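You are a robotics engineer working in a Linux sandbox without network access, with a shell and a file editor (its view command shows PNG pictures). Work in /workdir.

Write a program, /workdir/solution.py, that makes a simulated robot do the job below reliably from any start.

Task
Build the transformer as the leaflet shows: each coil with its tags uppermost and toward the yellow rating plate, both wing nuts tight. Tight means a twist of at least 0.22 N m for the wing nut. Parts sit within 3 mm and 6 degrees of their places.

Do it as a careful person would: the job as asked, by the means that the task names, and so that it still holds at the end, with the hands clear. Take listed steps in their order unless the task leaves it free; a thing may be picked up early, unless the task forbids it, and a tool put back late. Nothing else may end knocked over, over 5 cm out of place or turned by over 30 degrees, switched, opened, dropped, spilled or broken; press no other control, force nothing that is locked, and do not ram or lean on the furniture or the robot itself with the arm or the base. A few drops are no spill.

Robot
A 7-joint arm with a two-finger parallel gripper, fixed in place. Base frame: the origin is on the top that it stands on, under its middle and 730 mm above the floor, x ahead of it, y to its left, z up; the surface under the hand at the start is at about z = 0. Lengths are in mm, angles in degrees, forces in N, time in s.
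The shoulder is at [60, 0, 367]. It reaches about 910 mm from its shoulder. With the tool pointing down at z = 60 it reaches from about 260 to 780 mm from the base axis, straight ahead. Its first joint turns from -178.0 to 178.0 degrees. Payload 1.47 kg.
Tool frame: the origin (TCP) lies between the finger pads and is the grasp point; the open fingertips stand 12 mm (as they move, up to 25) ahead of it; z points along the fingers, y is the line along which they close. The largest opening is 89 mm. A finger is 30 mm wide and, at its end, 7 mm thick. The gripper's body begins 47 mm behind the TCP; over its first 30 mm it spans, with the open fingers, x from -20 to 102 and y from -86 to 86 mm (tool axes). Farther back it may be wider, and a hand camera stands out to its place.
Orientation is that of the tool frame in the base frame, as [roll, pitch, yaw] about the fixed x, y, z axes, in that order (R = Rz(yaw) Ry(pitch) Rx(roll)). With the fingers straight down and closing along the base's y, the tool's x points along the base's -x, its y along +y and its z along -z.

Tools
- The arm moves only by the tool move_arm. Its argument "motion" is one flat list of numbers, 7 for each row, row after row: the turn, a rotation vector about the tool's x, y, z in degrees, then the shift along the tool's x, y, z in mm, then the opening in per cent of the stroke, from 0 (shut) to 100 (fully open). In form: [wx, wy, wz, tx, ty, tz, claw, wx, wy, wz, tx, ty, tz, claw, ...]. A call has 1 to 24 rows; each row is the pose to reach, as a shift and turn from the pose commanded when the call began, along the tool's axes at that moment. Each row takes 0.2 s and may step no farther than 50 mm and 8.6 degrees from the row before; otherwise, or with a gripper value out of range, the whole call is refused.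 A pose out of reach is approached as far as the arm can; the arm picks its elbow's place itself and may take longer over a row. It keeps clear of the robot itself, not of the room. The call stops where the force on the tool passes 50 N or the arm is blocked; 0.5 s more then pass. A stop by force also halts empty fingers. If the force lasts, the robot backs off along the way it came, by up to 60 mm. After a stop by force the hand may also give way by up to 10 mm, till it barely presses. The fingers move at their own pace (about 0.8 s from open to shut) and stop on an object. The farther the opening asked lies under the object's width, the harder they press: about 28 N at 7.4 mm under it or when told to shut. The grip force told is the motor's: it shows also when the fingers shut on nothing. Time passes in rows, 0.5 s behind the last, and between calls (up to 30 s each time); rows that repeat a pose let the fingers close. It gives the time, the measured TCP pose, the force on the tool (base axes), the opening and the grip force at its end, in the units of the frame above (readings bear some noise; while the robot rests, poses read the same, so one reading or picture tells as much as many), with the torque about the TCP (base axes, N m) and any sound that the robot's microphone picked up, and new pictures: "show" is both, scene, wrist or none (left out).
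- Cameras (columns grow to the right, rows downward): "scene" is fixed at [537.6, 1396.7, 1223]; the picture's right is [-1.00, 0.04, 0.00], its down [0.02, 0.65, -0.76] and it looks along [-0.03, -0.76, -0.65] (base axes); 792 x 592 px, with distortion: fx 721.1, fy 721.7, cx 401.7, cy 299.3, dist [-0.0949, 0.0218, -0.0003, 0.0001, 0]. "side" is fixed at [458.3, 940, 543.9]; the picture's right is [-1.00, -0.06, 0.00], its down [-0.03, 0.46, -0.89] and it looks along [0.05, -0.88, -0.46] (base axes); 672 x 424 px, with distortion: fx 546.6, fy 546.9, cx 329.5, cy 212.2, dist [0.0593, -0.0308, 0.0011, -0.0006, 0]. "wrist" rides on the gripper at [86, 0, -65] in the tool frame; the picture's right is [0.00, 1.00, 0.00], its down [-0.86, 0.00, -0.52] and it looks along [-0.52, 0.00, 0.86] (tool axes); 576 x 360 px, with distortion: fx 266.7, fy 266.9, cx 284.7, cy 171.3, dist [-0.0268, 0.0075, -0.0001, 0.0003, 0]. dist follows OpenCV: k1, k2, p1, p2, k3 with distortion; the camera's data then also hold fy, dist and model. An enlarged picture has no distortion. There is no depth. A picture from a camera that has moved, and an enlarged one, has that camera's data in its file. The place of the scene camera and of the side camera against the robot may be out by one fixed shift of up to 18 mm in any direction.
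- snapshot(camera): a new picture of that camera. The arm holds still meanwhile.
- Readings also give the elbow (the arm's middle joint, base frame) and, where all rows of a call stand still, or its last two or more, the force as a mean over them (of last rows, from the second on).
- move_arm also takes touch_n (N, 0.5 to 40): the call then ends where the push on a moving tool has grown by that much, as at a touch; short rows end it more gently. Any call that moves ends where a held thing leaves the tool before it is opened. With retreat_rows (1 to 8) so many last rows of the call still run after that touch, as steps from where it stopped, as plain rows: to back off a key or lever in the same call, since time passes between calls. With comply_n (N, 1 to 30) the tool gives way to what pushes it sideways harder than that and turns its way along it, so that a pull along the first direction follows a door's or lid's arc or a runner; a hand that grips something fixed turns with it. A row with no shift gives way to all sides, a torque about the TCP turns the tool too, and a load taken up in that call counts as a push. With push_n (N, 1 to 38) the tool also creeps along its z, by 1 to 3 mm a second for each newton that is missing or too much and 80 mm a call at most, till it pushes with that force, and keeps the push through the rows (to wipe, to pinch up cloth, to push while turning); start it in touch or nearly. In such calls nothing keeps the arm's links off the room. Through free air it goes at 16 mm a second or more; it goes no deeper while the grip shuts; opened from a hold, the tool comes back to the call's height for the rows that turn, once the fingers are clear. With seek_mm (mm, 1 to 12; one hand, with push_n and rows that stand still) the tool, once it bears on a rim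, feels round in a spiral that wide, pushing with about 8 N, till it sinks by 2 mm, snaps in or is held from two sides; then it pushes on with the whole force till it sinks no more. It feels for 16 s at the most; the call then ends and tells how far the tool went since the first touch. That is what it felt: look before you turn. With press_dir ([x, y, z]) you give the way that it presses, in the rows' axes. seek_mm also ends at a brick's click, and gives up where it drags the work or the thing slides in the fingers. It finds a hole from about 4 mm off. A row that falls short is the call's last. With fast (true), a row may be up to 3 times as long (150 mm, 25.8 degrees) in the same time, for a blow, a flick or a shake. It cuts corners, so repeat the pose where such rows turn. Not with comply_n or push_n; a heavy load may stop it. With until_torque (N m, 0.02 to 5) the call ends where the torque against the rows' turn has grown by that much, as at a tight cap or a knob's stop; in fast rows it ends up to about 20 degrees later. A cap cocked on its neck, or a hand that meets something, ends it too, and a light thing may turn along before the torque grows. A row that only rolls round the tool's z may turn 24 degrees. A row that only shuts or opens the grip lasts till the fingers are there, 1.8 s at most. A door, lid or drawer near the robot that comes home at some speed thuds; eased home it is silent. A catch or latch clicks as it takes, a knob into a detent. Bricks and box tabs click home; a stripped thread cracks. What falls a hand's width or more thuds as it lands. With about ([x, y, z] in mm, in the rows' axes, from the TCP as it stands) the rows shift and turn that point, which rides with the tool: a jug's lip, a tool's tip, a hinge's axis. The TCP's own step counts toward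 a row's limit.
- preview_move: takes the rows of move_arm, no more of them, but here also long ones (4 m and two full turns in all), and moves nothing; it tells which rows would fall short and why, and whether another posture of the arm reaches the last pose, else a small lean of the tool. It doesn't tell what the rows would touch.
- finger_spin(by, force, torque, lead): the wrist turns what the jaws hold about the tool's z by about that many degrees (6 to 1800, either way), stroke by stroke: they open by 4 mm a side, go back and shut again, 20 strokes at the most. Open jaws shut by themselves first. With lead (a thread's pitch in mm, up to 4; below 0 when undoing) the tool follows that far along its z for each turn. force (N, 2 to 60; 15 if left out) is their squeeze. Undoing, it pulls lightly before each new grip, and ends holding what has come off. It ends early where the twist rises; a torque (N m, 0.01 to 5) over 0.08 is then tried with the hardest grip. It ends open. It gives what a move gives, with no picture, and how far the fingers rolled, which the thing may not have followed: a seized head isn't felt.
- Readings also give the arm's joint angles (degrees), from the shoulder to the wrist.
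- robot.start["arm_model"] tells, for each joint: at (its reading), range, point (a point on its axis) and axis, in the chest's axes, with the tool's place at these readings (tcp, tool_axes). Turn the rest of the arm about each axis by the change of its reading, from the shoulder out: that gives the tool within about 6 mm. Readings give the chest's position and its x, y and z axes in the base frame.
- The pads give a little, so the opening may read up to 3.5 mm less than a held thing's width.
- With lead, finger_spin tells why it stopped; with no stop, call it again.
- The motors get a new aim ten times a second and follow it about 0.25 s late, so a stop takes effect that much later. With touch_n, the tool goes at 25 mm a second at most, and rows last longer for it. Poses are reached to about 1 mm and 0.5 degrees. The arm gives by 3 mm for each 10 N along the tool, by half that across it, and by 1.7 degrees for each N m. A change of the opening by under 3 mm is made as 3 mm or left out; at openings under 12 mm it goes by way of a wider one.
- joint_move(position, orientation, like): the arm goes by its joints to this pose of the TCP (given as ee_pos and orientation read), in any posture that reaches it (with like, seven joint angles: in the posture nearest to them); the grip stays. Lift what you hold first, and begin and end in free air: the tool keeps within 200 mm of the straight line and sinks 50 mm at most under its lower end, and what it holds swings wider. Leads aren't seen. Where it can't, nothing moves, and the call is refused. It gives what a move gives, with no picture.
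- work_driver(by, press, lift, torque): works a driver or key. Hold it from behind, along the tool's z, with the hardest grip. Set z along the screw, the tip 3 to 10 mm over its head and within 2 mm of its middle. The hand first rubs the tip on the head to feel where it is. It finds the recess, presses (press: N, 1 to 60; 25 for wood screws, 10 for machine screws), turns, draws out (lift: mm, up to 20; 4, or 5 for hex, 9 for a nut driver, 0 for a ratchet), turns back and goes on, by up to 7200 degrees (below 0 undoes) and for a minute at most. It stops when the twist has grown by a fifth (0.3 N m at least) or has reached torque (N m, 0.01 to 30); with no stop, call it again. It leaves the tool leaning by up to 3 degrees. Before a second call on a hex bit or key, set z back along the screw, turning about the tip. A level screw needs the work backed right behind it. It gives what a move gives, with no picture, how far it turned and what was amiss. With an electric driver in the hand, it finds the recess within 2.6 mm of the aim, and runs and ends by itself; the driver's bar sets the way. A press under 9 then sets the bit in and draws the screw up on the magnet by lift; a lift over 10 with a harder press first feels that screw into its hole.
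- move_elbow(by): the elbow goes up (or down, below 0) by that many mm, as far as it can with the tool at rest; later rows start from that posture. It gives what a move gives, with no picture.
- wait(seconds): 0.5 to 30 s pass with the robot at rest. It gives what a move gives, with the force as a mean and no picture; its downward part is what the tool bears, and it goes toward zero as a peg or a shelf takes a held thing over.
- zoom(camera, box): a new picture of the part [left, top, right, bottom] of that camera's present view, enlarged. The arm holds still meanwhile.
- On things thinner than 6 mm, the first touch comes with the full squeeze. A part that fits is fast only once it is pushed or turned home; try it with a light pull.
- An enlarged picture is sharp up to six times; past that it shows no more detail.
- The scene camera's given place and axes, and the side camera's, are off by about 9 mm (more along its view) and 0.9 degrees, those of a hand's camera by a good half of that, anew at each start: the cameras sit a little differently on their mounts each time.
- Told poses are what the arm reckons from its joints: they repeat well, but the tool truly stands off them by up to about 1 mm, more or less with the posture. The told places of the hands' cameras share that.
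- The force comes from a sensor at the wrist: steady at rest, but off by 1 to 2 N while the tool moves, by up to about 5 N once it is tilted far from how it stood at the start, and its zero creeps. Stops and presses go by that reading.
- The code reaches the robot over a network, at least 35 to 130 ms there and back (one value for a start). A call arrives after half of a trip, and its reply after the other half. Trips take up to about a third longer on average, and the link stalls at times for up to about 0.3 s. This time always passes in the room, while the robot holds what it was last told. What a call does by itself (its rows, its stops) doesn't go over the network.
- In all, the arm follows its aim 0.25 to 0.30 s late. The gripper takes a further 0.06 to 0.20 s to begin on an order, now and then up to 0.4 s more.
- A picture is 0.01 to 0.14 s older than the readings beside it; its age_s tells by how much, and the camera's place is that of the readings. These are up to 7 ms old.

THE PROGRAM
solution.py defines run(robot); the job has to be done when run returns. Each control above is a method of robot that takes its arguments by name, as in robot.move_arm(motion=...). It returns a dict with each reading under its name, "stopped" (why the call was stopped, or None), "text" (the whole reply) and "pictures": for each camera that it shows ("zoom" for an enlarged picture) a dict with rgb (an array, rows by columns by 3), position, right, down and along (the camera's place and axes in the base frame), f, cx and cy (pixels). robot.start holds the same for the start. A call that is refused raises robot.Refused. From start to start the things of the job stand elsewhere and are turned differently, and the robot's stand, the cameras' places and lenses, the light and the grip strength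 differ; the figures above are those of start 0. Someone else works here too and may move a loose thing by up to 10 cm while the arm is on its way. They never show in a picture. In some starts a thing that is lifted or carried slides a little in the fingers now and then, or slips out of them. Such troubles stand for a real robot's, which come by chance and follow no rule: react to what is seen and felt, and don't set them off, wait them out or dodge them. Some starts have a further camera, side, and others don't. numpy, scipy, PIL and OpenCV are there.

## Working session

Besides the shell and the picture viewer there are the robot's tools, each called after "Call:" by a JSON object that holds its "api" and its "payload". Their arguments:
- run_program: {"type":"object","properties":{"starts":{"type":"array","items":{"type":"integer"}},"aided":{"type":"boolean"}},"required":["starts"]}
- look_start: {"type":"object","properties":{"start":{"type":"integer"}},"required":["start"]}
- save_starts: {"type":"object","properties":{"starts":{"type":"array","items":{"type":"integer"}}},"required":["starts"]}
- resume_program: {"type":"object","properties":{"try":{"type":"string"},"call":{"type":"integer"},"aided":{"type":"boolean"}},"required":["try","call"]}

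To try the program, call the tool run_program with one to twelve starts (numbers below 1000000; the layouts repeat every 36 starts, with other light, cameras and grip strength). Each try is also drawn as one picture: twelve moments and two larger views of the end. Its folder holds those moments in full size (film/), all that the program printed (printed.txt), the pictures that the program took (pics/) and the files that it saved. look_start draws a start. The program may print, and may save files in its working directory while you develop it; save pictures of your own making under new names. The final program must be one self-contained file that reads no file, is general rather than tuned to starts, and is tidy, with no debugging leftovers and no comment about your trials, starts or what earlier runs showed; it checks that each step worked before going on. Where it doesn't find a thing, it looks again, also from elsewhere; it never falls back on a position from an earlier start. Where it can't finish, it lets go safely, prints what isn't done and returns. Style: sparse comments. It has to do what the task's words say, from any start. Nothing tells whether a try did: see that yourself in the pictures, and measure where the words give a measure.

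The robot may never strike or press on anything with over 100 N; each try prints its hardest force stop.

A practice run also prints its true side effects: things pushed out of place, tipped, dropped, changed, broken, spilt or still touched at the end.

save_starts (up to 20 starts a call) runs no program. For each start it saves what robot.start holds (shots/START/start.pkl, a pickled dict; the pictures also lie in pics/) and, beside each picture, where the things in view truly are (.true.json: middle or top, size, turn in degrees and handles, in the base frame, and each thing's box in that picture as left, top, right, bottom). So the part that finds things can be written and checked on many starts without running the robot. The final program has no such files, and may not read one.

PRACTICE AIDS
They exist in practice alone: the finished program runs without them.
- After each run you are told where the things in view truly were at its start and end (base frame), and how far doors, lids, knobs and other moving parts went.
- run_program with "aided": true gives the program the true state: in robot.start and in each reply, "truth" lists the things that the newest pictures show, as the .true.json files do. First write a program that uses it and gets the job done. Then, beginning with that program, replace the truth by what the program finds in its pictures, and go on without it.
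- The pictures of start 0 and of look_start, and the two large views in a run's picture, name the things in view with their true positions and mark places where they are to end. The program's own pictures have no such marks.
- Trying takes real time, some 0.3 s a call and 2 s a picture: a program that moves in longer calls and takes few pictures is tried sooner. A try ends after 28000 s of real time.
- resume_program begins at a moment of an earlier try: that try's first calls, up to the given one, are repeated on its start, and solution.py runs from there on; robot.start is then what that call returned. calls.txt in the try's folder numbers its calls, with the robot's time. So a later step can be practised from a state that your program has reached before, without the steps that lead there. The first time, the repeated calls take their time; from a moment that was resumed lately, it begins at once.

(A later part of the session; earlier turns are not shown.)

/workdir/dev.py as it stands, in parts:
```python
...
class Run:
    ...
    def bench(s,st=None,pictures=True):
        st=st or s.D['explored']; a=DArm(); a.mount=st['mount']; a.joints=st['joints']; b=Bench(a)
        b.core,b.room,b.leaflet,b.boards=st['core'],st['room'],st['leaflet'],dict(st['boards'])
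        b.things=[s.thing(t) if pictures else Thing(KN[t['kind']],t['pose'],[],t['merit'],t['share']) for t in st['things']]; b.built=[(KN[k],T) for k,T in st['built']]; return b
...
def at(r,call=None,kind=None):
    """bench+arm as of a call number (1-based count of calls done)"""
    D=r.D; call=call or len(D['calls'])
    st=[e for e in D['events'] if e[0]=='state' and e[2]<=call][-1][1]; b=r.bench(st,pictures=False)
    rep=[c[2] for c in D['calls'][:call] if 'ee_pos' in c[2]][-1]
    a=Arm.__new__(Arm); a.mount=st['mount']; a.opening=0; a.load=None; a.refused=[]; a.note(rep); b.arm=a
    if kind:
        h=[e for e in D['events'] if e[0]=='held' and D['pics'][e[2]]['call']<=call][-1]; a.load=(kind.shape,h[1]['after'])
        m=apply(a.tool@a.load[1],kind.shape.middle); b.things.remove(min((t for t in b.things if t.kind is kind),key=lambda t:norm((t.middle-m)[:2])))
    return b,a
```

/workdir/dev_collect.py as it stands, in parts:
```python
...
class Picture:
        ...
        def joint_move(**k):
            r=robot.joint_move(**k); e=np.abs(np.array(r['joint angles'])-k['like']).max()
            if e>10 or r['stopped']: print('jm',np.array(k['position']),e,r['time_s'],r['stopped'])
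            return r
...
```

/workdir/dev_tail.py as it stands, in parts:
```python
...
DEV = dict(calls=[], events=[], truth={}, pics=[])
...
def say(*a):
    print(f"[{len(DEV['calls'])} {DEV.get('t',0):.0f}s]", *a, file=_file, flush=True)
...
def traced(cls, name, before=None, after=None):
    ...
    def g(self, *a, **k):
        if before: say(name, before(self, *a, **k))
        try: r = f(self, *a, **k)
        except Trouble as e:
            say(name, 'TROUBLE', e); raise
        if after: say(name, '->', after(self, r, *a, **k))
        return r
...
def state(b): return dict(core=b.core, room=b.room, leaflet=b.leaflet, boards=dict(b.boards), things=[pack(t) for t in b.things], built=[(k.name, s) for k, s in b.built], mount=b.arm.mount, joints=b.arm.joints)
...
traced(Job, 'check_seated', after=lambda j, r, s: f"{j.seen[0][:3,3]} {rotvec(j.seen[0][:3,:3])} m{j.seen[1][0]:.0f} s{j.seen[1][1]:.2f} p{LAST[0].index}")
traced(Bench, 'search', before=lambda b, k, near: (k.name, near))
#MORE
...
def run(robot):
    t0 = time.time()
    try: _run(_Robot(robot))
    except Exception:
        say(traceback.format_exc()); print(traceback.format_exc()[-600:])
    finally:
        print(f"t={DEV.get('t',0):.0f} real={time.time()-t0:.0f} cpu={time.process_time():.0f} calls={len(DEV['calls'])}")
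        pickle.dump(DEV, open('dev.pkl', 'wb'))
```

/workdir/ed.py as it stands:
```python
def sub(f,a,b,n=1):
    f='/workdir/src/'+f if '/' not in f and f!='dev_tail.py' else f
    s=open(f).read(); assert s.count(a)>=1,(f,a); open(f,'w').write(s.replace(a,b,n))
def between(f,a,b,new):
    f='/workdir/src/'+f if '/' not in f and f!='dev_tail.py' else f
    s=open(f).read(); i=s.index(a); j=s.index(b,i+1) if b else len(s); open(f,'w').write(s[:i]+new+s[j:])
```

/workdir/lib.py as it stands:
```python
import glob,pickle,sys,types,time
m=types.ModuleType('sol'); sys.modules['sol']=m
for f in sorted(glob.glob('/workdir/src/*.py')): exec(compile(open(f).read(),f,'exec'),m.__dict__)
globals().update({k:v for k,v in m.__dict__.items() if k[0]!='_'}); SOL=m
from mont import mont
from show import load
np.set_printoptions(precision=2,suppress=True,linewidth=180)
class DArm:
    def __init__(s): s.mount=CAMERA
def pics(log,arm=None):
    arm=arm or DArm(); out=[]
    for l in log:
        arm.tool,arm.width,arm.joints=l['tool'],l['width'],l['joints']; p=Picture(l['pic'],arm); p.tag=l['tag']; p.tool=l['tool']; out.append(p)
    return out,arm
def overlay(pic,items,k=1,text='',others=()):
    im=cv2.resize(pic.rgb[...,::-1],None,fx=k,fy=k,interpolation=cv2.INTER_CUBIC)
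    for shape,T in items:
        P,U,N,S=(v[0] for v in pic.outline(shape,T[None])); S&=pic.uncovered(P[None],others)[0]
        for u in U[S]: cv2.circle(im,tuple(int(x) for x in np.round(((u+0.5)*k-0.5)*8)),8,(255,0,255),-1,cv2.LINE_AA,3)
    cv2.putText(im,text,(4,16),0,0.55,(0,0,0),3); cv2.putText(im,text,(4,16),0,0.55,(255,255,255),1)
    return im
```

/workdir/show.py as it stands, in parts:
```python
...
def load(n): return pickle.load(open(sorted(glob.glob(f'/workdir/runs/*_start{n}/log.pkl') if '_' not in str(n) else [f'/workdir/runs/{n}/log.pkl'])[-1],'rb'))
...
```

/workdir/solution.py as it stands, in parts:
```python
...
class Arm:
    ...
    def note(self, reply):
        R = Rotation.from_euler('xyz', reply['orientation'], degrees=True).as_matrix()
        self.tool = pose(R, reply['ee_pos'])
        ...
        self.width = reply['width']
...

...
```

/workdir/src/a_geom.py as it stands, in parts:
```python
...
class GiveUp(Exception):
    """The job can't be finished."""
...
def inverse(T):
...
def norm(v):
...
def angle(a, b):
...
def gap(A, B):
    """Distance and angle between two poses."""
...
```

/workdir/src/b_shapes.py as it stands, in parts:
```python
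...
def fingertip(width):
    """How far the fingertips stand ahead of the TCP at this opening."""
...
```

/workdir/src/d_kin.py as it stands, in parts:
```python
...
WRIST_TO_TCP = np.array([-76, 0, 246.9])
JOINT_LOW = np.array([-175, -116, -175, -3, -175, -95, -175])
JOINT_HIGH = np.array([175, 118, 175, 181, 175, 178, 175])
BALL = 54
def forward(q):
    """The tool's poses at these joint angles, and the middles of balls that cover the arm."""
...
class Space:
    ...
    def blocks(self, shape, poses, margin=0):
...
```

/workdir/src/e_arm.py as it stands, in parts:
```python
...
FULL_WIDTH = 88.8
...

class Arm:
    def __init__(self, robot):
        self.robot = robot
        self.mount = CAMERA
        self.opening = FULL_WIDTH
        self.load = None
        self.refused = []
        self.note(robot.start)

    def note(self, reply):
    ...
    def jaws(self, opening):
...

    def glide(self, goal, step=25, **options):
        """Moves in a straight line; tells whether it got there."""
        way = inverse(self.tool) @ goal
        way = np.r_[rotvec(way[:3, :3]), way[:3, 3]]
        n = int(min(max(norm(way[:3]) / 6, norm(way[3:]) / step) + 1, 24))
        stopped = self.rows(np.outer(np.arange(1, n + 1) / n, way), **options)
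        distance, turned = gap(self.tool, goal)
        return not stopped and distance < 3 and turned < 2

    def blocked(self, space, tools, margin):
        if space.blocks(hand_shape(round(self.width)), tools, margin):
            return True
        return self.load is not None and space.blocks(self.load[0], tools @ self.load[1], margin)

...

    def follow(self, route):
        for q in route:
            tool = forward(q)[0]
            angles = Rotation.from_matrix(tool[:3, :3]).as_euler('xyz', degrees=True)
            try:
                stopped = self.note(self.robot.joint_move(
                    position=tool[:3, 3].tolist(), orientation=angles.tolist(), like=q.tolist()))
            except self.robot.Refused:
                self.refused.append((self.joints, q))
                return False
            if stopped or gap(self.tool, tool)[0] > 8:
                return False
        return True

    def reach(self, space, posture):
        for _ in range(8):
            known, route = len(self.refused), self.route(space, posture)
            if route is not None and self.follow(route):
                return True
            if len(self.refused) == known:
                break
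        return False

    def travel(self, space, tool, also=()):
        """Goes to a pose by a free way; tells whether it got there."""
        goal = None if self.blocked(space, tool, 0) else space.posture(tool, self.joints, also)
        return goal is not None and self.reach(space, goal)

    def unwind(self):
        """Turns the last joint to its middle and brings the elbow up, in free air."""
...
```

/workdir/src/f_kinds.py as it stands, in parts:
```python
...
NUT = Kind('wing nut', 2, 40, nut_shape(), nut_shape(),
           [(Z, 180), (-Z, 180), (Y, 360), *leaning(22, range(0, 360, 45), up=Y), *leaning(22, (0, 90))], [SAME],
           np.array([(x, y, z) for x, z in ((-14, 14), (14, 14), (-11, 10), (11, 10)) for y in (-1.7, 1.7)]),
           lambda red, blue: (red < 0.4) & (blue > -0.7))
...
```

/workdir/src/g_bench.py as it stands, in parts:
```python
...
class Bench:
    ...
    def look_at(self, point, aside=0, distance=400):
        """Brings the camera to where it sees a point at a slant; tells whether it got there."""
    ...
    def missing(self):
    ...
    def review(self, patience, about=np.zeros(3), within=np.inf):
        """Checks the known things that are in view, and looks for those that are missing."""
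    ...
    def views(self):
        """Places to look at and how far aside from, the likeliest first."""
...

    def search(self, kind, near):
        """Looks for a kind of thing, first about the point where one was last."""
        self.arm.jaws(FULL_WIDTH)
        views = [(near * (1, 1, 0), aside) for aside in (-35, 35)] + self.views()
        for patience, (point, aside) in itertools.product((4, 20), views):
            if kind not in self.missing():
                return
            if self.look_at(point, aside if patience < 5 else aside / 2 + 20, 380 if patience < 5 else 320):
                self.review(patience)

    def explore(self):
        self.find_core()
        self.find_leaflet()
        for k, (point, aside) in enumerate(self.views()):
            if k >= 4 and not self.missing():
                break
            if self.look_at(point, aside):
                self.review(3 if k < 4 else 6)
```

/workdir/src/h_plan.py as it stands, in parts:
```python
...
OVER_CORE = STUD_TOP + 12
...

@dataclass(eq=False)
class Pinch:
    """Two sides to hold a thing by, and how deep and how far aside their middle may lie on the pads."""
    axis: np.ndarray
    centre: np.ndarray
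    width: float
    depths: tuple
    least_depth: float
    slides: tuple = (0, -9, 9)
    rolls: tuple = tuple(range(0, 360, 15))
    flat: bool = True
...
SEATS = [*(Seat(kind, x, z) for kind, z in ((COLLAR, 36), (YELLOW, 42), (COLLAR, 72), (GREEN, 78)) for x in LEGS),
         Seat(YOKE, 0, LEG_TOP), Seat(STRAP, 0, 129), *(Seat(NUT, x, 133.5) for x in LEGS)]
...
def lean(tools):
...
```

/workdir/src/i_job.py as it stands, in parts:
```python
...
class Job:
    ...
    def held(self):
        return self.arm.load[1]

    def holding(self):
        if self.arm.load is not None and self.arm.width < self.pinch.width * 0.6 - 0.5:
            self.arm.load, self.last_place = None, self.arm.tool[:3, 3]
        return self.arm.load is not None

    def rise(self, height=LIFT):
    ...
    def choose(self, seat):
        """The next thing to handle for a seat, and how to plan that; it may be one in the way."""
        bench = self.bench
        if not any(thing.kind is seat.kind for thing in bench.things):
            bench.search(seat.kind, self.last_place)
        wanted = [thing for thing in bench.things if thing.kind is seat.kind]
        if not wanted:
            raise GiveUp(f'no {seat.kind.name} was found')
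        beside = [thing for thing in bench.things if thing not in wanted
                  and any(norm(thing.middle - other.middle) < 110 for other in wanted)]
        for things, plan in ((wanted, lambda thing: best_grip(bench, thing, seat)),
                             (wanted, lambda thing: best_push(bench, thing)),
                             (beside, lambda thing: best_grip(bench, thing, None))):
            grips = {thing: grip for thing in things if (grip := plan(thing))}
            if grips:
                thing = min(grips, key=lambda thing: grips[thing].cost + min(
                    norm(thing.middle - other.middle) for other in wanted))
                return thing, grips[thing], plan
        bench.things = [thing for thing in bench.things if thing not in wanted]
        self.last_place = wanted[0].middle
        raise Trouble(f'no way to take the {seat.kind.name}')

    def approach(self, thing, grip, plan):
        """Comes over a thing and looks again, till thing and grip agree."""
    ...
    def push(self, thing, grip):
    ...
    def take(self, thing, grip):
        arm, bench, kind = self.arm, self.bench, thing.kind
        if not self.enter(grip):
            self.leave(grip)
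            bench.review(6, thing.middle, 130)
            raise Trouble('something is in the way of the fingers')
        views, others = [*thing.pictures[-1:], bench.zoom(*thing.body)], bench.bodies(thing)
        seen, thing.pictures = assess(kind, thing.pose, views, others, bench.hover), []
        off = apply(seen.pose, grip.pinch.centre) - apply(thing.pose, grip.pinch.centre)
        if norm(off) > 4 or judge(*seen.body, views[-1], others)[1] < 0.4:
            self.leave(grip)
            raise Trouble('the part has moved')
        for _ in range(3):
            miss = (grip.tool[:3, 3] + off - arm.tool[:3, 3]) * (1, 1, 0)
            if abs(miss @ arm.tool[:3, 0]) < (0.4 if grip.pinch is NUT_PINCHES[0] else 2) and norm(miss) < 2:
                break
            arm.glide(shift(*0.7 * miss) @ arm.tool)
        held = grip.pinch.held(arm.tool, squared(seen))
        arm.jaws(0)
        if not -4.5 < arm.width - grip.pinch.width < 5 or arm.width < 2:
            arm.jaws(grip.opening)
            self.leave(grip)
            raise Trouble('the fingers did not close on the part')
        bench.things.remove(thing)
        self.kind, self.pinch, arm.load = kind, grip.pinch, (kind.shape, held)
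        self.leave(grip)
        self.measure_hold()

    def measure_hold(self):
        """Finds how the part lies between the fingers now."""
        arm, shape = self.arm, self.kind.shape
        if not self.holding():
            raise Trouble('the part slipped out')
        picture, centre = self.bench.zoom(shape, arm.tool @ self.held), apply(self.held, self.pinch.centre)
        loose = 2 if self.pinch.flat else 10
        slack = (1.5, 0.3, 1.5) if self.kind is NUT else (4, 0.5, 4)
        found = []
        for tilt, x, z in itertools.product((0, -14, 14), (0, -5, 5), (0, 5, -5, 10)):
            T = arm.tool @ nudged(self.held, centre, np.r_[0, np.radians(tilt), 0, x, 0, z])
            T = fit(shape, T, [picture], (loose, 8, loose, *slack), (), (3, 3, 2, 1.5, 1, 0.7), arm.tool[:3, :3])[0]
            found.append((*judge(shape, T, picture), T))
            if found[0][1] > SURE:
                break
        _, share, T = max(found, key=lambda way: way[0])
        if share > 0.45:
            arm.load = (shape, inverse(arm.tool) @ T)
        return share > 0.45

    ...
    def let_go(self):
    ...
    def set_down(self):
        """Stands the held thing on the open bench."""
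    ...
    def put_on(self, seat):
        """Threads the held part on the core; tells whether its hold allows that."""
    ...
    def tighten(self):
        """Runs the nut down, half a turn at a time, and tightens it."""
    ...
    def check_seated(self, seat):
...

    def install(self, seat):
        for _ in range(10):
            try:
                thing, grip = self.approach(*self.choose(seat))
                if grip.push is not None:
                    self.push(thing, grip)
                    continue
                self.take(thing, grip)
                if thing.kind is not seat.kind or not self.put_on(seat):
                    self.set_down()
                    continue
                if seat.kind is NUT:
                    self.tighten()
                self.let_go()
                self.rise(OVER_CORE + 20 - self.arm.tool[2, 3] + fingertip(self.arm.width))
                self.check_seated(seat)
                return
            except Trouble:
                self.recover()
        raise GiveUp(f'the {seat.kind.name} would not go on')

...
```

Call:
{"api": "run_program", "payload": {"starts": [3,11], "aided": true}}

```text
start 3: the program ran to its end; ended at 325 s after 198 calls; force stops 0; side effects: tr primary is still touched; picture: runs/015_start3/film.png
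truly, at the start (base frame, mm): fibre collar middle [420.0, 61.0, 19.0], turned -127.0 degrees; fibre collar middle [469.0, 124.0, 19.0], turned -127.0 degrees; yellow coil middle [500.0, 29.0, 24.0], turned -91.0 degrees; green coil middle [595.0, 75.0, 21.0], turned 58.0 degrees; fibre collar middle [159.0, -180.0, 19.0], turned -135.0 degrees; fibre collar middle [103.0, -237.0, 19.0], turned -135.0 degrees; yellow coil middle [39.0, -437.0, 15.0], turned 27.0 degrees; green coil middle [173.0, -307.0, 21.0], turned -135.0 degrees; laminated yoke middle [578.0, 196.0, 21.0], turned 59.0 degrees; clamp strap middle [99.0, -361.0, 20.0], turned -45.0 degrees; wing nut middle [393.0, 151.0, 8.0], turned -59.0 degrees; wing nut middle [25.0, -286.0, 20.0], turned -135.0 degrees; yoke board middle [131.0, -272.0, 10.0], turned -135.0 degrees; transformer leaflet middle [387.0, -365.0, 133.0], turned -141.0 degrees; transformer core middle [304.0, -92.0, 70.0], turned -135.0 degrees
truly, at the end (base frame, mm): fibre collar middle [330.0, -67.0, 39.0], turned -45.0 degrees; fibre collar middle [278.0, -117.0, 39.0], turned -135.0 degrees; yellow coil middle [326.0, -62.0, 57.0], turned -136.0 degrees; green coil middle [595.0, 75.0, 21.0], turned 58.0 degrees; fibre collar middle [159.0, -180.0, 19.0], turned -135.0 degrees; fibre collar middle [103.0, -237.0, 19.0], turned -135.0 degrees; yellow coil middle [387.0, -314.0, 345.0], turned 93.0 degrees; green coil middle [173.0, -307.0, 21.0], turned -135.0 degrees; laminated yoke middle [578.0, 196.0, 21.0], turned 59.0 degrees; clamp strap middle [99.0, -361.0, 20.0], turned -45.0 degrees; wing nut middle [393.0, 151.0, 8.0], turned -59.0 degrees; wing nut middle [25.0, -286.0, 20.0], turned -135.0 degrees; transformer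 leaflet middle [387.0, -365.0, 133.0], turned -141.0 degrees; transformer core middle [304.0, -92.0, 70.0], turned -135.0 degrees; yoke board middle [131.0, -272.0, 10.0], turned -135.0 degrees
explored t=88 pics=42 things=12 boards=2 leaflet=True
n install
    self.recover()
    ~~~~~~~~~~~~^^
  File "solution.py", line 1882, in recover
    self.set_down()
    ~~~~~~~~~~~~~^^
  File "solution.py", line 1933, in g
    try: r = f(self, *a, **k)
             ~^^^^^^^^^^^^^^^
  File "solution.py", line 1734, in set_down
    self.carry(shift(z=LIFT) @ place @ inverse(held), place @ inverse(held))
    ~~~~~~~~~~^^^^^^^^^^^^^^^^^^^^^^^^^^^^^^^^^^^^^^^^^^^^^^^^^^^^^^^^^^^^^^
  File "solution.py", line 1721, in carry
    raise Trouble('no way with the part' if self.holding() else 'the part slipped out')
<run_path>.Trouble: no way with the part

t=325 real=514 cpu=123 calls=193

start 11: the program ran to its end; ended at 343 s after 227 calls; force stops 0; side effects: tr collar is still touched; picture: runs/015_start11/film.png
truly, at the start (base frame, mm): fibre collar middle [463.0, 124.0, 19.0], turned -135.0 degrees; fibre collar middle [520.0, 180.0, 19.0], turned -135.0 degrees; yellow coil middle [717.0, 205.0, 20.0], turned 85.0 degrees; green coil middle [590.0, 110.0, 21.0], turned -135.0 degrees; fibre collar middle [239.0, -118.0, 19.0], turned -142.0 degrees; fibre collar middle [176.0, -167.0, 19.0], turned -142.0 degrees; yellow coil middle [301.0, -196.0, 24.0], turned -142.0 degrees; green coil middle [237.0, -245.0, 21.0], turned -142.0 degrees; laminated yoke middle [645.0, 153.0, 21.0], turned -45.0 degrees; clamp strap middle [158.0, -289.0, 20.0], turned -52.0 degrees; wing nut middle [582.0, 354.0, 8.0], turned 101.0 degrees; wing nut middle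 [93.0, -206.0, 20.0], turned -142.0 degrees; transformer leaflet middle [531.0, -245.0, 133.0], turned -136.0 degrees; transformer core middle [375.0, -21.0, 70.0], turned -135.0 degrees; yoke board middle [200.0, -205.0, 10.0], turned -142.0 degrees; coil board middle [555.0, 152.0, 10.0], turned -135.0 degrees
truly, at the end (base frame, mm): fibre collar middle [349.0, -47.0, 39.0], turned -135.0 degrees; fibre collar middle [400.0, 4.0, 39.0], turned -45.0 degrees; yellow coil middle [345.0, -43.0, 57.0], turned -136.0 degrees; green coil middle [590.0, 110.0, 21.0], turned -135.0 degrees; fibre collar middle [287.0, -144.0, 404.0], turned -91.0 degrees; fibre collar middle [400.0, 4.0, 75.0], turned -136.0 degrees; yellow coil middle [397.0, 8.0, 57.0], turned -134.0 degrees; green coil middle [237.0, -245.0, 21.0], turned -142.0 degrees; laminated yoke middle [645.0, 153.0, 21.0], turned -45.0 degrees; clamp strap middle [158.0, -289.0, 20.0], turned -52.0 degrees; wing nut middle [582.0, 354.0, 8.0], turned 101.0 degrees; wing nut middle [93.0, -206.0, 20.0], turned -142.0 degrees; transformer core middle [375.0, -21.0, 70.0], turned -135.0 degrees; yoke board middle [200.0, -205.0, 10.0], turned -142.0 degrees; transformer leaflet middle [531.0, -245.0, 133.0], turned -136.0 degrees
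explored t=90 pics=42 things=12 boards=2 leaflet=True
n install
    self.recover()
    ~~~~~~~~~~~~^^
  File "solution.py", line 1882, in recover
    self.set_down()
    ~~~~~~~~~~~~~^^
  File "solution.py", line 1933, in g
    try: r = f(self, *a, **k)
             ~^^^^^^^^^^^^^^^
  File "solution.py", line 1734, in set_down
    self.carry(shift(z=LIFT) @ place @ inverse(held), place @ inverse(held))
    ~~~~~~~~~~^^^^^^^^^^^^^^^^^^^^^^^^^^^^^^^^^^^^^^^^^^^^^^^^^^^^^^^^^^^^^^
  File "solution.py", line 1721, in carry
    raise Trouble('no way with the part' if self.holding() else 'the part slipped out')
<run_path>.Trouble: no way with the part

t=343 real=546 cpu=117 calls=219
```

```bash
cd /workdir && cat > lg.sh <<'EOF'
#!/bin/sh
# compact log: lg.sh run [from-pattern]
sed -n "/${2:-install ====}/,\$p" runs/$1/debug.txt | grep -v '^  \(File\|  \)' | grep -v 'review \|^$' | awk '!/ hold True/ || ($0 !~ /moved \[[01]\.[0-9 ] +[01]\./)' | grep -v ' core True\| take -> \| put_on -> True\| slide_on -> True\|lower -> short -\?0\.\| approach -> ' | cut -c1-${3:-190}
EOF
chmod +x lg.sh; ./lg.sh 015_start3 | tail -32; ./lg.sh 015_start11 | tail -32
```

```text
[135 203s] check_seated -> [-0.2  0.6  1. ] [ 0.5  0.3 -1.8] m138 s0.70 p68
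[135 203s] install ======== yellow coil 36 42
[135 203s] choose -> yellow coil [  39.9 -438.9   15.8] tilt 1 yaw 28 m324 s0.84 p[40] cost 15 X lean 0 tcp [  37.3 -434.    25.4] open 64 slant 0
[139 211s] add yellow coil [  38.8 -437.7   15.9] tilt 0 yaw 27 m174 s0.70 p[40, 69]
[147 223s]   stop: joint_move the held thing left the tool; the commanded pose is now the measured o  [-0.2 -2.7  4.8]
[148 224s] put_on TROUBLE the part slipped out
[148 224s] search ('yellow coil', array([  38.3, -423.5,  174.3]))
[150 228s] look_at -> (True, (array([  38.3, -423.5,    0. ]), -35, 380))
[152 228s] add green coil [ 173.2 -307.8   21.3] tilt 0 yaw -135 m286 s0.89 p[37, 74]
[153 228s] add wing nut [  25.2 -286.5   19.6] tilt 1 yaw 45 m67 s0.71 p[39, 75]
[154 228s] add yellow coil [  72.5 -430.7   21.5] tilt 170 yaw -117 m209 s0.79 p[76]
[154 228s] choose -> yellow coil [  72.5 -430.7   21.5] tilt 170 yaw -117 m209 s0.79 p[76] cost 238 X lean 26 tcp [  72.1 -432.6   34.1] open 64 slant 0
[157 240s] add yellow coil [  72.1 -430.2   21.2] tilt 171 yaw -117 m202 s0.77 p[76, 77]
[164 252s] put_on -> False
[173 267s] add yellow coil [-138.1 -331.6   31.3] tilt 90 yaw 60 m204 s0.81 p[82]
[173 267s] set_down -> [-125.5 -339.1   25.7]
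[173 267s] choose -> yellow coil [-138.1 -331.6   31.3] tilt 90 yaw 60 m204 s0.81 p[82] cost 42 X lean 60 tcp [-145.2 -327.5   30.5] open 64 slant 0
[178 284s] add yellow coil [-139.7 -331.1   31.2] tilt 90 yaw 60 m189 s0.82 p[83]
[187 302s] REFUSED joint_move it found no way there; nothing moved [ -54.1  -29.9   29.   168.7 -155.8   -9.6   -3. ] [[-27.4, -15.1, -0.7, 140.1, -0.1, 54.8, -81.2]]
[188 306s] REFUSED joint_move it found no way there; nothing moved [ -54.1  -29.9   29.   168.7 -155.8   -9.6   -3. ] [[-31.2, -15.1, 2.9, 140.2, 1.1, 54.7, -1.2]]
[189 311s] REFUSED joint_move it found no way there; nothing moved [ -54.1  -29.9   29.   168.7 -155.8   -9.6   -3. ] [[-29.6, -15.1, 1.4, 140.1, 0.5, 54.9, 89.4]]
[190 314s] REFUSED joint_move it found no way there; nothing moved [ -54.1  -29.9   29.   168.7 -155.8   -9.6   -3. ] [[-27.1, -15.1, -1.1, 140.0, -0.4, 55.1, 43.5]]
[190 314s] REFUSED joint_move it found no way there; nothing moved [ -57.3  -32.     9.8  170.  -118.2  -13.2  -18.7] [[-27.1, -15.1, -1.1, 140.0, -0.4, 55.1, 43.5]]
[191 322s]   stop: joint_move the arm was blocked; the commanded pose is now the measured one  [-0.3 -0.2 -1.7]
[192 323s] put_on TROUBLE no way with the part
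[193 325s] set_down TROUBLE no way with the part
[193 325s] install TROUBLE no way with the part
[193 325s] Traceback (most recent call last):
<run_path>.Trouble: no way with the part
During handling of the above exception, another exception occurred:
Traceback (most recent call last):
<run_path>.Trouble: no way with the part
[149 226s] add wing nut [582.5 354.    7.7] tilt 90 yaw 101 m67 s0.71 p[22, 74]
[150 226s] add yellow coil [767.3 195.4  15.7] tilt 1 yaw 75 m303 s0.85 p[75]
[150 226s] choose -> yellow coil [767.3 195.4  15.7] tilt 1 yaw 75 m303 s0.85 p[75] cost 24 X lean 15 tcp [758.2 197.7  29.8] open 64 slant 0
[154 236s] add yellow coil [768.2 195.5  15.9] tilt 0 yaw 75 m285 s0.83 p[75, 76]
[164 252s] hold True held [ 2.6  0.  32.4] rot [-0. 13. -0.] w 49.9 moved [4.1 2.4] s0.54 p80
[166 252s] hold True held [ 4.1  0.  31.1] rot [-0.  14.4  0.2] w 49.9 moved [2.  1.5] s0.74 p82
[174 260s] slide_on slide 23 lean 14 off [ -0.4  -0.  108.1]
[179 268s] check_seated -> [0.1 0.1 0.7] [ 0.3  0.3 -1. ] m221 s0.83 p86
[179 268s] install ======== collar -36 72
[179 268s] choose -> collar [ 176.2 -166.3   19.3] tilt 0 yaw 128 m185 s0.91 p[39] cost 18 Y lean 15 tcp [ 179.2 -170.2   37.6] open 62 slant 0
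[183 275s] add collar [ 176.2 -166.8   19.6] tilt 0 yaw 128 m170 s0.89 p[39, 87]
[198 294s] slide_on slide 8 lean 16 off [  0.2   0.1 109. ]
[203 303s] check_seated -> [0.3 0.7 1.2] [ 0.3  0.  -0.6] m99 s0.77 p95
[203 303s] install ======== collar 36 72
[203 303s] choose -> collar [ 239.5 -117.3   19.6] tilt 1 yaw -53 m190 s0.92 p[38] cost 22 Y lean 0 tcp [ 239.5 -117.3   36.5] open 62 slant 0
[207 313s] add collar [ 239.6 -117.3   19.6] tilt 1 yaw 38 m184 s0.91 p[38, 96]
[214 323s] REFUSED joint_move it found no way there; nothing moved [-33.3 -15.    0.  140.    0.   55.   47.5] [[10.5, 17.4, -56.5, 154.8, -136.5, -21.0, 146.1]]
[214 323s] REFUSED joint_move it found no way there; nothing moved [-33.3 -15.    0.  140.    0.   55.    0. ] [[10.5, 17.4, -56.5, 154.8, -136.5, -21.0, 146.1]]
[214 323s] REFUSED joint_move it found no way there; nothing moved [-33.3 -15.    0.  140.    0.   55.  -90. ] [[10.5, 17.4, -56.5, 154.8, -136.5, -21.0, 146.1]]
[214 323s] REFUSED joint_move it found no way there; nothing moved [-33.3 -15.    0.  140.    0.   55.   90. ] [[10.5, 17.4, -56.5, 154.8, -136.5, -21.0, 146.1]]
[215 329s] REFUSED joint_move it found no way there; nothing moved [-33.3 -15.    0.  140.    0.   55.    0. ] [[52.6, 28.4, -102.1, 154.7, -135.5, -41.1, 144.8]]
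[216 332s] REFUSED joint_move it found no way there; nothing moved [ -4.8 -40.   -0.3 162.6 -33.3 -14.8 -35.6] [[54.3, 27.5, -117.7, 144.1, -140.8, -60.4, 83.9]]
[216 332s] REFUSED joint_move it found no way there; nothing moved [  9.6 -28.3 -23.7 154.8  -2.7 -13.3 -57.6] [[54.3, 27.5, -117.7, 144.1, -140.8, -60.4, 83.9]]
[217 336s] REFUSED joint_move it found no way there; nothing moved [  9.6 -28.3 -23.7 154.8  -2.7 -13.3 -57.6] [[56.9, 22.6, -139.1, 132.5, -132.3, -89.0, 89.3]]
[218 338s] put_on TROUBLE no way with the part
[219 343s] set_down TROUBLE no way with the part
[219 343s] install TROUBLE no way with the part
[219 343s] Traceback (most recent call last):
<run_path>.Trouble: no way with the part
During handling of the above exception, another exception occurred:
Traceback (most recent call last):
<run_path>.Trouble: no way with the part
```

```bash
cd /workdir && cat > /tmp/jm.py <<'EOF'
import sys,re; sys.path.insert(0,'/workdir')
from dev import *
def feat(A,B):
    q = np.linspace(A, B, 41); tools,balls = forward(q); path = tools[:, :3, 3]
    d=path[-1]-path[0]; t=np.clip((path-path[0])@d/(d@d+1e-9),0,1)
    zs=tools[:,:3,2]; tilt=max(min(angle(z,zs[0]),angle(z,zs[-1])) for z in zs)
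    return f"bow {norm(path-path[0]-t[:,None]*d).max():.0f} sink {min(path[0,2],path[-1,2])-path[:,2].min():.0f} tilt {tilt:.0f} lean {lean(tools[0]):.0f} {lean(tools).max():.0f} {lean(tools[-1]):.0f} len {norm(d):.0f} dq {np.abs(B-A).max():.0f}"
for tag in sys.argv[1:]:
    r=Run(tag); prev=None
    for i,c in enumerate(r.D['calls']):
        if c[0]=='joint_move' and prev is not None:
            A,B=np.array(prev['joint angles']),np.array(c[1]['like']); E=np.array(c[2]['joint angles'])
            if abs(A[4]-B[4])>90 or c[2].get('stopped') or np.abs(E-B).max()>15: print(tag,i,'LOAD' if prev['grasp_force']>10 else '    ',A.round(),B.round(),feat(A,B),f"dt {c[2]['time_s']-prev['time_s']:.1f}",E.round() if np.abs(E-B).max()>15 else '',str(c[2].get('stopped'))[:20])
        if 'joint angles' in c[2]: prev=c[2]
    for l in open(r.dir+'/debug.txt'):
        m=re.search(r'nothing moved \[(.*)\] \[\[(.*)\]\]',l)
        if m: B=np.array(m[1].split(),float); A=np.array(m[2].split(','),float); print('   REFUSED',A.round(),B.round(),feat(A,B))
EOF
python /tmp/jm.py 015_start3 015_start11 014_start3 | sed 's/\. / /g; s/\.\]/]/g; s/  */ /g'
```

```text
015_start3 14 [-17 -32 -4 168 -3 43 119] [ -95 -20 5 147 -115 -66 60] bow 128 sink 0 tilt 36 lean 0 61 55 len 246 dq 112 dt 6.4 None
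015_start3 146 LOAD [-91 22 -2 136 2 21 -32] [-93 -15 0 140 0 55 -94] bow 17 sink 0 tilt 0 lean 0 0 0 len 212 dq 62 dt 1.9 [-95 6 2 138 -0 35 -58] the held thing left 
015_start3 174 [-72 23 -26 118 -44 76 137] [-158 27 10 127 49 72 -153] bow 78 sink 30 tilt 67 lean 59 60 60 len 103 dq 290 dt 6.5 None
015_start3 190 LOAD [-27 -15 -1 140 -0 55 44] [ -50 -26 11 149 -148 17 -14] bow 50 sink 0 tilt 42 lean 0 73 73 len 159 dq 148 dt 7.1 [-27 12 -7 98 -18 91 -34] the arm was blocked;
 REFUSED [-27 -15 -1 140 -0 55 -81] [ -54 -30 29 169 -156 -10 -3] bow 80 sink 0 tilt 22 lean 0 52 31 len 169 dq 156
 REFUSED [-31 -15 3 140 1 55 -1] [ -54 -30 29 169 -156 -10 -3] bow 80 sink 0 tilt 23 lean 0 52 31 len 168 dq 157
 REFUSED [-30 -15 1 140 0 55 89] [ -54 -30 29 169 -156 -10 -3] bow 81 sink 0 tilt 23 lean 0 52 31 len 168 dq 156
 REFUSED [-27 -15 -1 140 -0 55 44] [ -54 -30 29 169 -156 -10 -3] bow 80 sink 0 tilt 23 lean 0 52 31 len 168 dq 155
 REFUSED [-27 -15 -1 140 -0 55 44] [ -57 -32 10 170 -118 -13 -19] bow 106 sink 0 tilt 24 lean 0 46 35 len 100 dq 118
015_start11 13 [ -6 -19 2 159 1 40 119] [ -6 -55 -3 151 133 13 -106] bow 84 sink 0 tilt 49 lean 0 93 93 len 391 dq 225 dt 7.0 None
015_start11 146 [ 17 -15 1 140 0 55 -97] [ 68 40 -22 105 110 -40 -51] bow 77 sink 0 tilt 42 lean 0 55 55 len 211 dq 109 dt 3.0 None
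015_start11 150 [ 66 39 -19 105 107 -41 -49] [ 26 -15 0 140 0 55 -95] bow 103 sink 0 tilt 42 lean 55 55 0 len 202 dq 107 dt 6.5 None
015_start11 204 [-33 -15 -0 140 -0 55 95] [ 3 15 -47 153 -145 -19 156] bow 116 sink 0 tilt 32 lean 0 32 0 len 251 dq 144 dt 3.6 None
 REFUSED [ 10 17 -56 155 -136 -21 146] [-33 -15 0 140 0 55 48] bow 119 sink 0 tilt 30 lean 0 30 0 len 252 dq 136
 REFUSED [ 10 17 -56 155 -136 -21 146] [-33 -15 0 140 0 55 0] bow 119 sink 0 tilt 30 lean 0 30 0 len 252 dq 146
 REFUSED [ 10 17 -56 155 -136 -21 146] [-33 -15 0 140 0 55 -90] bow 119 sink 0 tilt 30 lean 0 30 0 len 252 dq 236
 REFUSED [ 10 17 -56 155 -136 -21 146] [-33 -15 0 140 0 55 90] bow 119 sink 0 tilt 30 lean 0 30 0 len 252 dq 136
 REFUSED [ 53 28 -102 155 -136 -41 145] [-33 -15 0 140 0 55 0] bow 133 sink 25 tilt 28 lean 0 28 0 len 203 dq 145
 REFUSED [ 54 28 -118 144 -141 -60 84] [ -5 -40 -0 163 -33 -15 -36] bow 128 sink 30 tilt 33 lean 10 70 70 len 374 dq 120
 REFUSED [ 54 28 -118 144 -141 -60 84] [ 10 -28 -24 155 -3 -13 -58] bow 117 sink 17 tilt 31 lean 10 65 65 len 349 dq 142
 REFUSED [ 57 23 -139 132 -132 -89 89] [ 10 -28 -24 155 -3 -13 -58] bow 83 sink 23 tilt 22 lean 38 75 65 len 266 dq 147
014_start3 14 [-18 -31 -4 168 -3 43 119] [ -96 -20 5 147 -115 -66 60] bow 128 sink 0 tilt 36 lean 0 61 55 len 247 dq 112 dt 6.2 None
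014_start3 201 [ -76 -15 -3 140 -1 55 -108] [ -20 7 -64 145 -169 -33 -48] bow 117 sink 1 tilt 41 lean 0 41 0 len 182 dq 168 dt 4.3 None
```

```bash
cd /workdir && sed -n '210,218p' runs/015_start11/calls.txt && cat > /tmp/exp.py <<'EOF'
def run(robot):
    arm = Arm(robot); arm.opening = 0
    A = arm.joints.copy(); B = np.array([-33, -15, 0, 140, 0, 55, 48.])
    print(A, robot.start.get('grasp_force'))
    def go(q):
        tool = forward(q)[0]; t0 = T[0]; q0 = arm.joints
        try:
            r = robot.joint_move(position=tool[:3, 3].tolist(), orientation=Rotation.from_matrix(tool[:3, :3]).as_euler('xyz', degrees=True).tolist(), like=q.tolist())
        except robot.Refused as e:
            print('  REFUSED', q.round()); return False
        arm.note(r); T[0] = r['time_s']; print('  ok', q.round(), 'err', np.abs(arm.joints - q).max().round(), 'dq', np.abs(q-q0).max().round(), f"dt {T[0]-t0:.1f}", r['stopped'] or '', r['text'].split('\n')[0][:90] if not r['text'].startswith('time') else ''); return True
    T = [robot.start['time_s']]
    for n, (a, b) in zip((5, 3, 2), ((A, B), (B, A), (A, B))):
        print(n)
        if not all(go(q) for q in np.linspace(a, b, n + 1)[1:]): break
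EOF
cat src/*.py /tmp/exp.py > solution.py
```

```text
210 318.8 s move_arm
211 318.9 s zoom
212 321.3 s move_arm
213 323.0 s move_arm
214 323.1 s zoom
215 328.8 s joint_move
216 332.2 s joint_move
217 336.4 s joint_move
218 337.5 s move_arm
```

Call:
{"api": "resume_program", "payload": {"try": "015_start11", "call": 213, "aided": true}}

```text
start 11: the program ran to its end; ended at 333 s after 8 calls; force stops 0; side effects: tr collar is still touched; picture: runs/016_start11/film.png
truly, at the start (base frame, mm): fibre collar middle [463.0, 124.0, 19.0], turned -135.0 degrees; fibre collar middle [520.0, 180.0, 19.0], turned -135.0 degrees; yellow coil middle [717.0, 205.0, 20.0], turned 85.0 degrees; green coil middle [590.0, 110.0, 21.0], turned -135.0 degrees; fibre collar middle [239.0, -118.0, 19.0], turned -142.0 degrees; fibre collar middle [176.0, -167.0, 19.0], turned -142.0 degrees; yellow coil middle [301.0, -196.0, 24.0], turned -142.0 degrees; green coil middle [237.0, -245.0, 21.0], turned -142.0 degrees; laminated yoke middle [645.0, 153.0, 21.0], turned -45.0 degrees; clamp strap middle [158.0, -289.0, 20.0], turned -52.0 degrees; wing nut middle [582.0, 354.0, 8.0], turned 101.0 degrees; wing nut middle [93.0, -206.0, 20.0], turned -142.0 degrees; transformer leaflet middle [531.0, -245.0, 133.0], turned -136.0 degrees; transformer core middle [375.0, -21.0, 70.0], turned -135.0 degrees; yoke board middle [200.0, -205.0, 10.0], turned -142.0 degrees; coil board middle [555.0, 152.0, 10.0], turned -135.0 degrees
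truly, at the end (base frame, mm): fibre collar middle [349.0, -47.0, 39.0], turned -135.0 degrees; fibre collar middle [400.0, 4.0, 39.0], turned -45.0 degrees; yellow coil middle [345.0, -43.0, 57.0], turned -136.0 degrees; green coil middle [590.0, 110.0, 21.0], turned -135.0 degrees; fibre collar middle [390.0, -238.0, 128.0], turned -154.0 degrees; fibre collar middle [400.0, 4.0, 75.0], turned -136.0 degrees; yellow coil middle [397.0, 8.0, 57.0], turned -134.0 degrees; green coil middle [237.0, -245.0, 21.0], turned -142.0 degrees; laminated yoke middle [645.0, 153.0, 21.0], turned -45.0 degrees; clamp strap middle [158.0, -289.0, 20.0], turned -52.0 degrees; wing nut middle [582.0, 354.0, 8.0], turned 101.0 degrees; wing nut middle [93.0, -206.0, 20.0], turned -142.0 degrees; transformer leaflet middle [531.0, -245.0, 133.0], turned -136.0 degrees; yoke board middle [200.0, -205.0, 10.0], turned -142.0 degrees; transformer core middle [375.0, -21.0, 70.0], turned -135.0 degrees; coil board middle [555.0, 152.0, 10.0], turned -135.0 degrees
[  10.5   17.4  -56.5  154.8 -136.5  -21.   146.1] 27.7
5
  ok [   2.   11.  -45.  152. -109.   -6.  126.] err 7.0 dq 27.0 dt 1.4  
  ok [ -7.   4. -34. 149. -82.   9. 107.] err 0.0 dq 21.0 dt 1.3  
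  ok [-16.  -2. -23. 146. -55.  25.  87.] err 10.0 dq 27.0 dt 1.3  
  ok [-24.  -9. -11. 143. -27.  40.  68.] err 0.0 dq 28.0 dt 1.4  
  ok [-33. -15.   0. 140.   0.  55.  48.] err 0.0 dq 28.0 dt 1.4  
3
  ok [-18.  -4. -19. 145. -46.  30.  81.] err 3.0 dq 45.0 dt 1.6  
  ok [ -4.   7. -38. 150. -91.   4. 113.] err 4.0 dq 46.0 dt 1.8  
  REFUSED [  10.   17.  -56.  155. -136.  -21.  146.]
```

```bash
cd /workdir && cat > /tmp/exp.py <<'EOF'
def run(robot):
    arm = Arm(robot); arm.opening = 0
    A = arm.joints.copy(); B = np.array([-33, -15, 0, 140, 0, 55, 48.])
    T = [robot.start['time_s']]
    def go(f):
        q = A + f * (B - A)
        tool = forward(q)[0]; t0 = T[0]; q0 = arm.joints
        try:
            r = robot.joint_move(position=tool[:3, 3].tolist(), orientation=Rotation.from_matrix(tool[:3, :3]).as_euler('xyz', degrees=True).tolist(), like=q.tolist())
        except robot.Refused as e:
            return None
        arm.note(r); T[0] = r['time_s']; return f"{T[0]-t0:.1f}/e{np.abs(arm.joints - q).max():.0f}" + ('!' if r['stopped'] else '')
    F = [0, .1, .2, .35, .5, .7, 1]; here = 0
    def walk(k):
        nonlocal here
        if here != k and go(F[k]): here = k
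        while here != k:
            n = here + (1 if k > here else -1)
            if not go(F[n]): print('stuck', here, n); return False
            here = n
        return True
    print([ (round(float(lean(forward(A + f * (B - A))[0]))), forward(A + f * (B - A))[0][:3,3].round().tolist()) for f in F])
    for i in range(len(F)):
        row = []
        for k in range(len(F)):
            if k == i: row.append('-'); continue
            if not walk(i): return
            r = go(F[k]); row.append(r or 'REF')
            if r: here = k
        print(F[i], row)
EOF
cat src/*.py /tmp/exp.py > solution.py
```

```text
(no output)
```

Call:
{"api": "resume_program", "payload": {"try": "015_start11", "call": 213}}

```text
start 11: the program ran to its end; ended at 404 s after 67 calls; force stops 0; side effects: tr collar is still touched; picture: runs/017_start11/film.png
truly, at the start (base frame, mm): fibre collar middle [463.0, 124.0, 19.0], turned -135.0 degrees; fibre collar middle [520.0, 180.0, 19.0], turned -135.0 degrees; yellow coil middle [717.0, 205.0, 20.0], turned 85.0 degrees; green coil middle [590.0, 110.0, 21.0], turned -135.0 degrees; fibre collar middle [239.0, -118.0, 19.0], turned -142.0 degrees; fibre collar middle [176.0, -167.0, 19.0], turned -142.0 degrees; yellow coil middle [301.0, -196.0, 24.0], turned -142.0 degrees; green coil middle [237.0, -245.0, 21.0], turned -142.0 degrees; laminated yoke middle [645.0, 153.0, 21.0], turned -45.0 degrees; clamp strap middle [158.0, -289.0, 20.0], turned -52.0 degrees; wing nut middle [582.0, 354.0, 8.0], turned 101.0 degrees; wing nut middle [93.0, -206.0, 20.0], turned -142.0 degrees; transformer leaflet middle [531.0, -245.0, 133.0], turned -136.0 degrees; transformer core middle [375.0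, -21.0, 70.0], turned -135.0 degrees; yoke board middle [200.0, -205.0, 10.0], turned -142.0 degrees; coil board middle [555.0, 152.0, 10.0], turned -135.0 degrees
truly, at the end (base frame, mm): fibre collar middle [349.0, -47.0, 39.0], turned -135.0 degrees; fibre collar middle [400.0, 4.0, 39.0], turned -45.0 degrees; yellow coil middle [345.0, -43.0, 57.0], turned -136.0 degrees; green coil middle [590.0, 110.0, 21.0], turned -135.0 degrees; fibre collar middle [382.0, -301.0, 216.0], turned -172.0 degrees; fibre collar middle [400.0, 4.0, 75.0], turned -136.0 degrees; yellow coil middle [397.0, 8.0, 57.0], turned -134.0 degrees; green coil middle [237.0, -245.0, 21.0], turned -142.0 degrees; laminated yoke middle [645.0, 153.0, 21.0], turned -45.0 degrees; clamp strap middle [158.0, -289.0, 20.0], turned -52.0 degrees; wing nut middle [582.0, 354.0, 8.0], turned 101.0 degrees; wing nut middle [93.0, -206.0, 20.0], turned -142.0 degrees; transformer leaflet middle [531.0, -245.0, 133.0], turned -136.0 degrees; yoke board middle [200.0, -205.0, 10.0], turned -142.0 degrees; transformer core middle [375.0, -21.0, 70.0], turned -135.0 degrees
[(0, [239.0, -118.0, 91.0]), (10, [300.0, -147.0, 95.0]), (19, [348.0, -184.0, 111.0]), (27, [389.0, -239.0, 148.0]), (30, [397.0, -280.0, 188.0]), (24, [382.0, -291.0, 230.0]), (0, [375.0, -205.0, 284.0])]
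0 ['-', '1.0/e4', '1.3/e6', 'REF', 'REF', 'REF', 'REF']
0.1 ['1.0/e3', '-', '1.0/e1', '1.4/e1', 'REF', 'REF', 'REF']
0.2 ['2.0/e4', '1.1/e4', '-', '1.3/e1', '1.7/e2', 'REF', 'REF']
0.35 ['REF', '2.3/e5', '1.2/e5', '-', '1.3/e8', '1.8/e0', '2.9/e1']
0.5 ['REF', 'REF', '1.8/e7', '1.2/e3', '-', '1.3/e0', '2.3/e1']
0.7 ['REF', 'REF', 'REF', '2.1/e2', '1.3/e10', '-', '1.6/e1']
1 ['REF', 'REF', 'REF', '3.0/e2', '2.1/e7', '1.6/e1', '-']
```

```bash
cd /workdir
python - <<'EOF'
from ed import *
between('e_arm.py','    def follow(self','    def reach(self','''    def swing_to(self, q):
        """Moves by the joints; tells whether the arm got there."""
        tool = forward(q)[0]
        angles = Rotation.from_matrix(tool[:3, :3]).as_euler('xyz', degrees=True)
        try:
            stopped = self.note(self.robot.joint_move(
                position=tool[:3, 3].tolist(), orientation=angles.tolist(), like=q.tolist()))
        except self.robot.Refused:
            return False
        return not stopped and gap(self.tool, tool)[0] < 8

    def follow(self, route):
        """Goes through postures, in short pieces where the wrist turns over, to keep to the way."""
        for end in route:
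            start = self.joints
            flip = abs(end[4] - start[4]) if max(abs(end[4]), abs(start[4])) > 70 else 0
            for q in np.linspace(start, end, int(flip / (28 if self.load else 55)) + 2)[1:]:
                before = self.joints
                if not self.swing_to(q):
                    self.refused.append((start, end))
                    if self.joints is not before and self.load is None:
                        self.swing_to(before)
                    return False
        return True

''')
between('e_arm.py','    def reach(self','    def travel(self','''    def reach(self, space, posture):
        for _ in range(5):
            route = self.route(space, posture)
            if route is None:
                break
            if self.follow(route):
                return True
            if self.load and self.lost():
                break
        return False

''')
sub('e_arm.py','''                    self.refused.append((start, end))
                    if self.joints is not before and self.load is None:
                        self.swing_to(before)
                    return False
''','''                    if not self.lost():
                        self.refused.append((start, end))
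                        self.swing_to(before)
                    return False
''')
sub('e_arm.py','''            if self.load and self.lost():
''','''            if self.lost():
''')
sub('e_arm.py','''    def glide(self''','''    def lost(self):
        """Whether the fingers have shut where they should hold a load."""
        return self.load is not None and self.width < 0.6 * self.load.width - 0.5

    def glide(self''')
sub('e_arm.py','''class Arm:
''','''@dataclass
class Load:
    """What the fingers hold: its shape, its pose in the tool's frame and its width."""
    shape: Shape
    pose: np.ndarray
    width: float


class Arm:
''')
sub('e_arm.py','space.blocks(self.load[0], tools @ self.load[1], margin)','space.blocks(self.load.shape, tools @ self.load.pose, margin)')
sub('d_kin.py','JOINT_LOW = np.array([-175, -116, -175, -3, -175, -95, -175])\nJOINT_HIGH = np.array([175, 118, 175, 181, 175, 178, 175])','JOINT_LOW = np.array([-175, -116, -175, -3, -175, -90, -175])\nJOINT_HIGH = np.array([175, 118, 175, 181, 175, 145, 175])')
sub('i_job.py','return self.arm.load[1]','return self.arm.load.pose')
sub('i_job.py','if self.arm.load is not None and self.arm.width < self.pinch.width * 0.6 - 0.5:','if self.arm.lost():')
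sub('i_job.py','kind, grip.pinch, (kind.shape, held)','kind, grip.pinch, Load(kind.shape, held, grip.pinch.width)')
sub('i_job.py','arm.load = (shape, inverse(arm.tool) @ T)','arm.load.pose = inverse(arm.tool) @ T')
between('g_bench.py','    def search(self','    def explore(self','''    def look_about(self, point):
        """Looks for what is missing near a point."""
        for aside in (-35, 35):
            if self.missing() and self.look_at(point * (1, 1, 0), aside, 380):
                self.review(4)

    def search(self, kind):
        """Looks all over the bench for a kind of thing, the second time from nearer."""
        for (patience, off, distance), (point, aside) in itertools.product(((4, 0, 400), (20, 20, 320)), self.views()):
            if any(thing.kind is kind for thing in self.things):
                return
            if self.look_at(point, aside + off, distance):
                self.review(patience)

''')
sub('i_job.py','''        if not any(thing.kind is seat.kind for thing in bench.things):
            bench.search(seat.kind, self.last_place)
''','''        bench.search(seat.kind)
''')
between('i_job.py','    def install(self',None,'''    def advance(self, seat):
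        """Handles one thing for a seat; tells whether that has filled the seat."""
        thing, grip = self.approach(*self.choose(seat))
        if grip.push is not None:
            self.push(thing, grip)
            return False
        self.take(thing, grip)
        if thing.kind is not seat.kind or not self.put_on(seat):
            self.set_down()
            return False
        if seat.kind is NUT:
            self.tighten()
        self.let_go()
        self.rise(OVER_CORE + 20 - self.arm.tool[2, 3] + fingertip(self.arm.width))
        self.check_seated(seat)
        return True

    def recover(self):
        if self.holding():
            self.set_down()
        self.arm.jaws(FULL_WIDTH)
        self.bench.look_about(self.last_place)

    def install(self, seat):
        troubled = False
        for _ in range(14):
            try:
                if troubled:
                    self.recover()
                troubled = False
                if self.advance(seat):
                    return
            except Trouble:
                troubled = True
        raise GiveUp(f'the {seat.kind.name} would not go on')


def run(robot):
    job = Job(robot)
    job.arm.unwind()
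    job.bench.explore()
    for seat in SEATS:
        job.install(seat)


''')
sub('dev_tail.py',"traced(Bench, 'search', before=lambda b, k, near: (k.name, near))","traced(Bench, 'look_about', before=lambda b, near: ([k.name for k in b.missing()], near))\ntraced(Job, 'advance')\ntraced(Job, 'recover')")
sub('dev_tail.py',"say(name, 'TROUBLE', e); raise","if not hasattr(e, 'told'): say(name, 'TROUBLE', e); e.told = 1; DEV['events'].append(('state', state(getattr(self, 'bench', self)), len(DEV['calls']))); print('TROUBLE', name, e)\n            raise")
sub('dev_tail.py',"print(traceback.format_exc()[-600:])","print(traceback.format_exc()[-200:])")
EOF
sed -i "s/a.load=(kind.shape,h\[1\]\['after'\])/a.load=Load(kind.shape,h[1]['after'],a.width)/; s/a.tool@a.load\[1\]/a.tool@a.load.pose/" dev.py; ./build.sh
```

```text
(no output)
```

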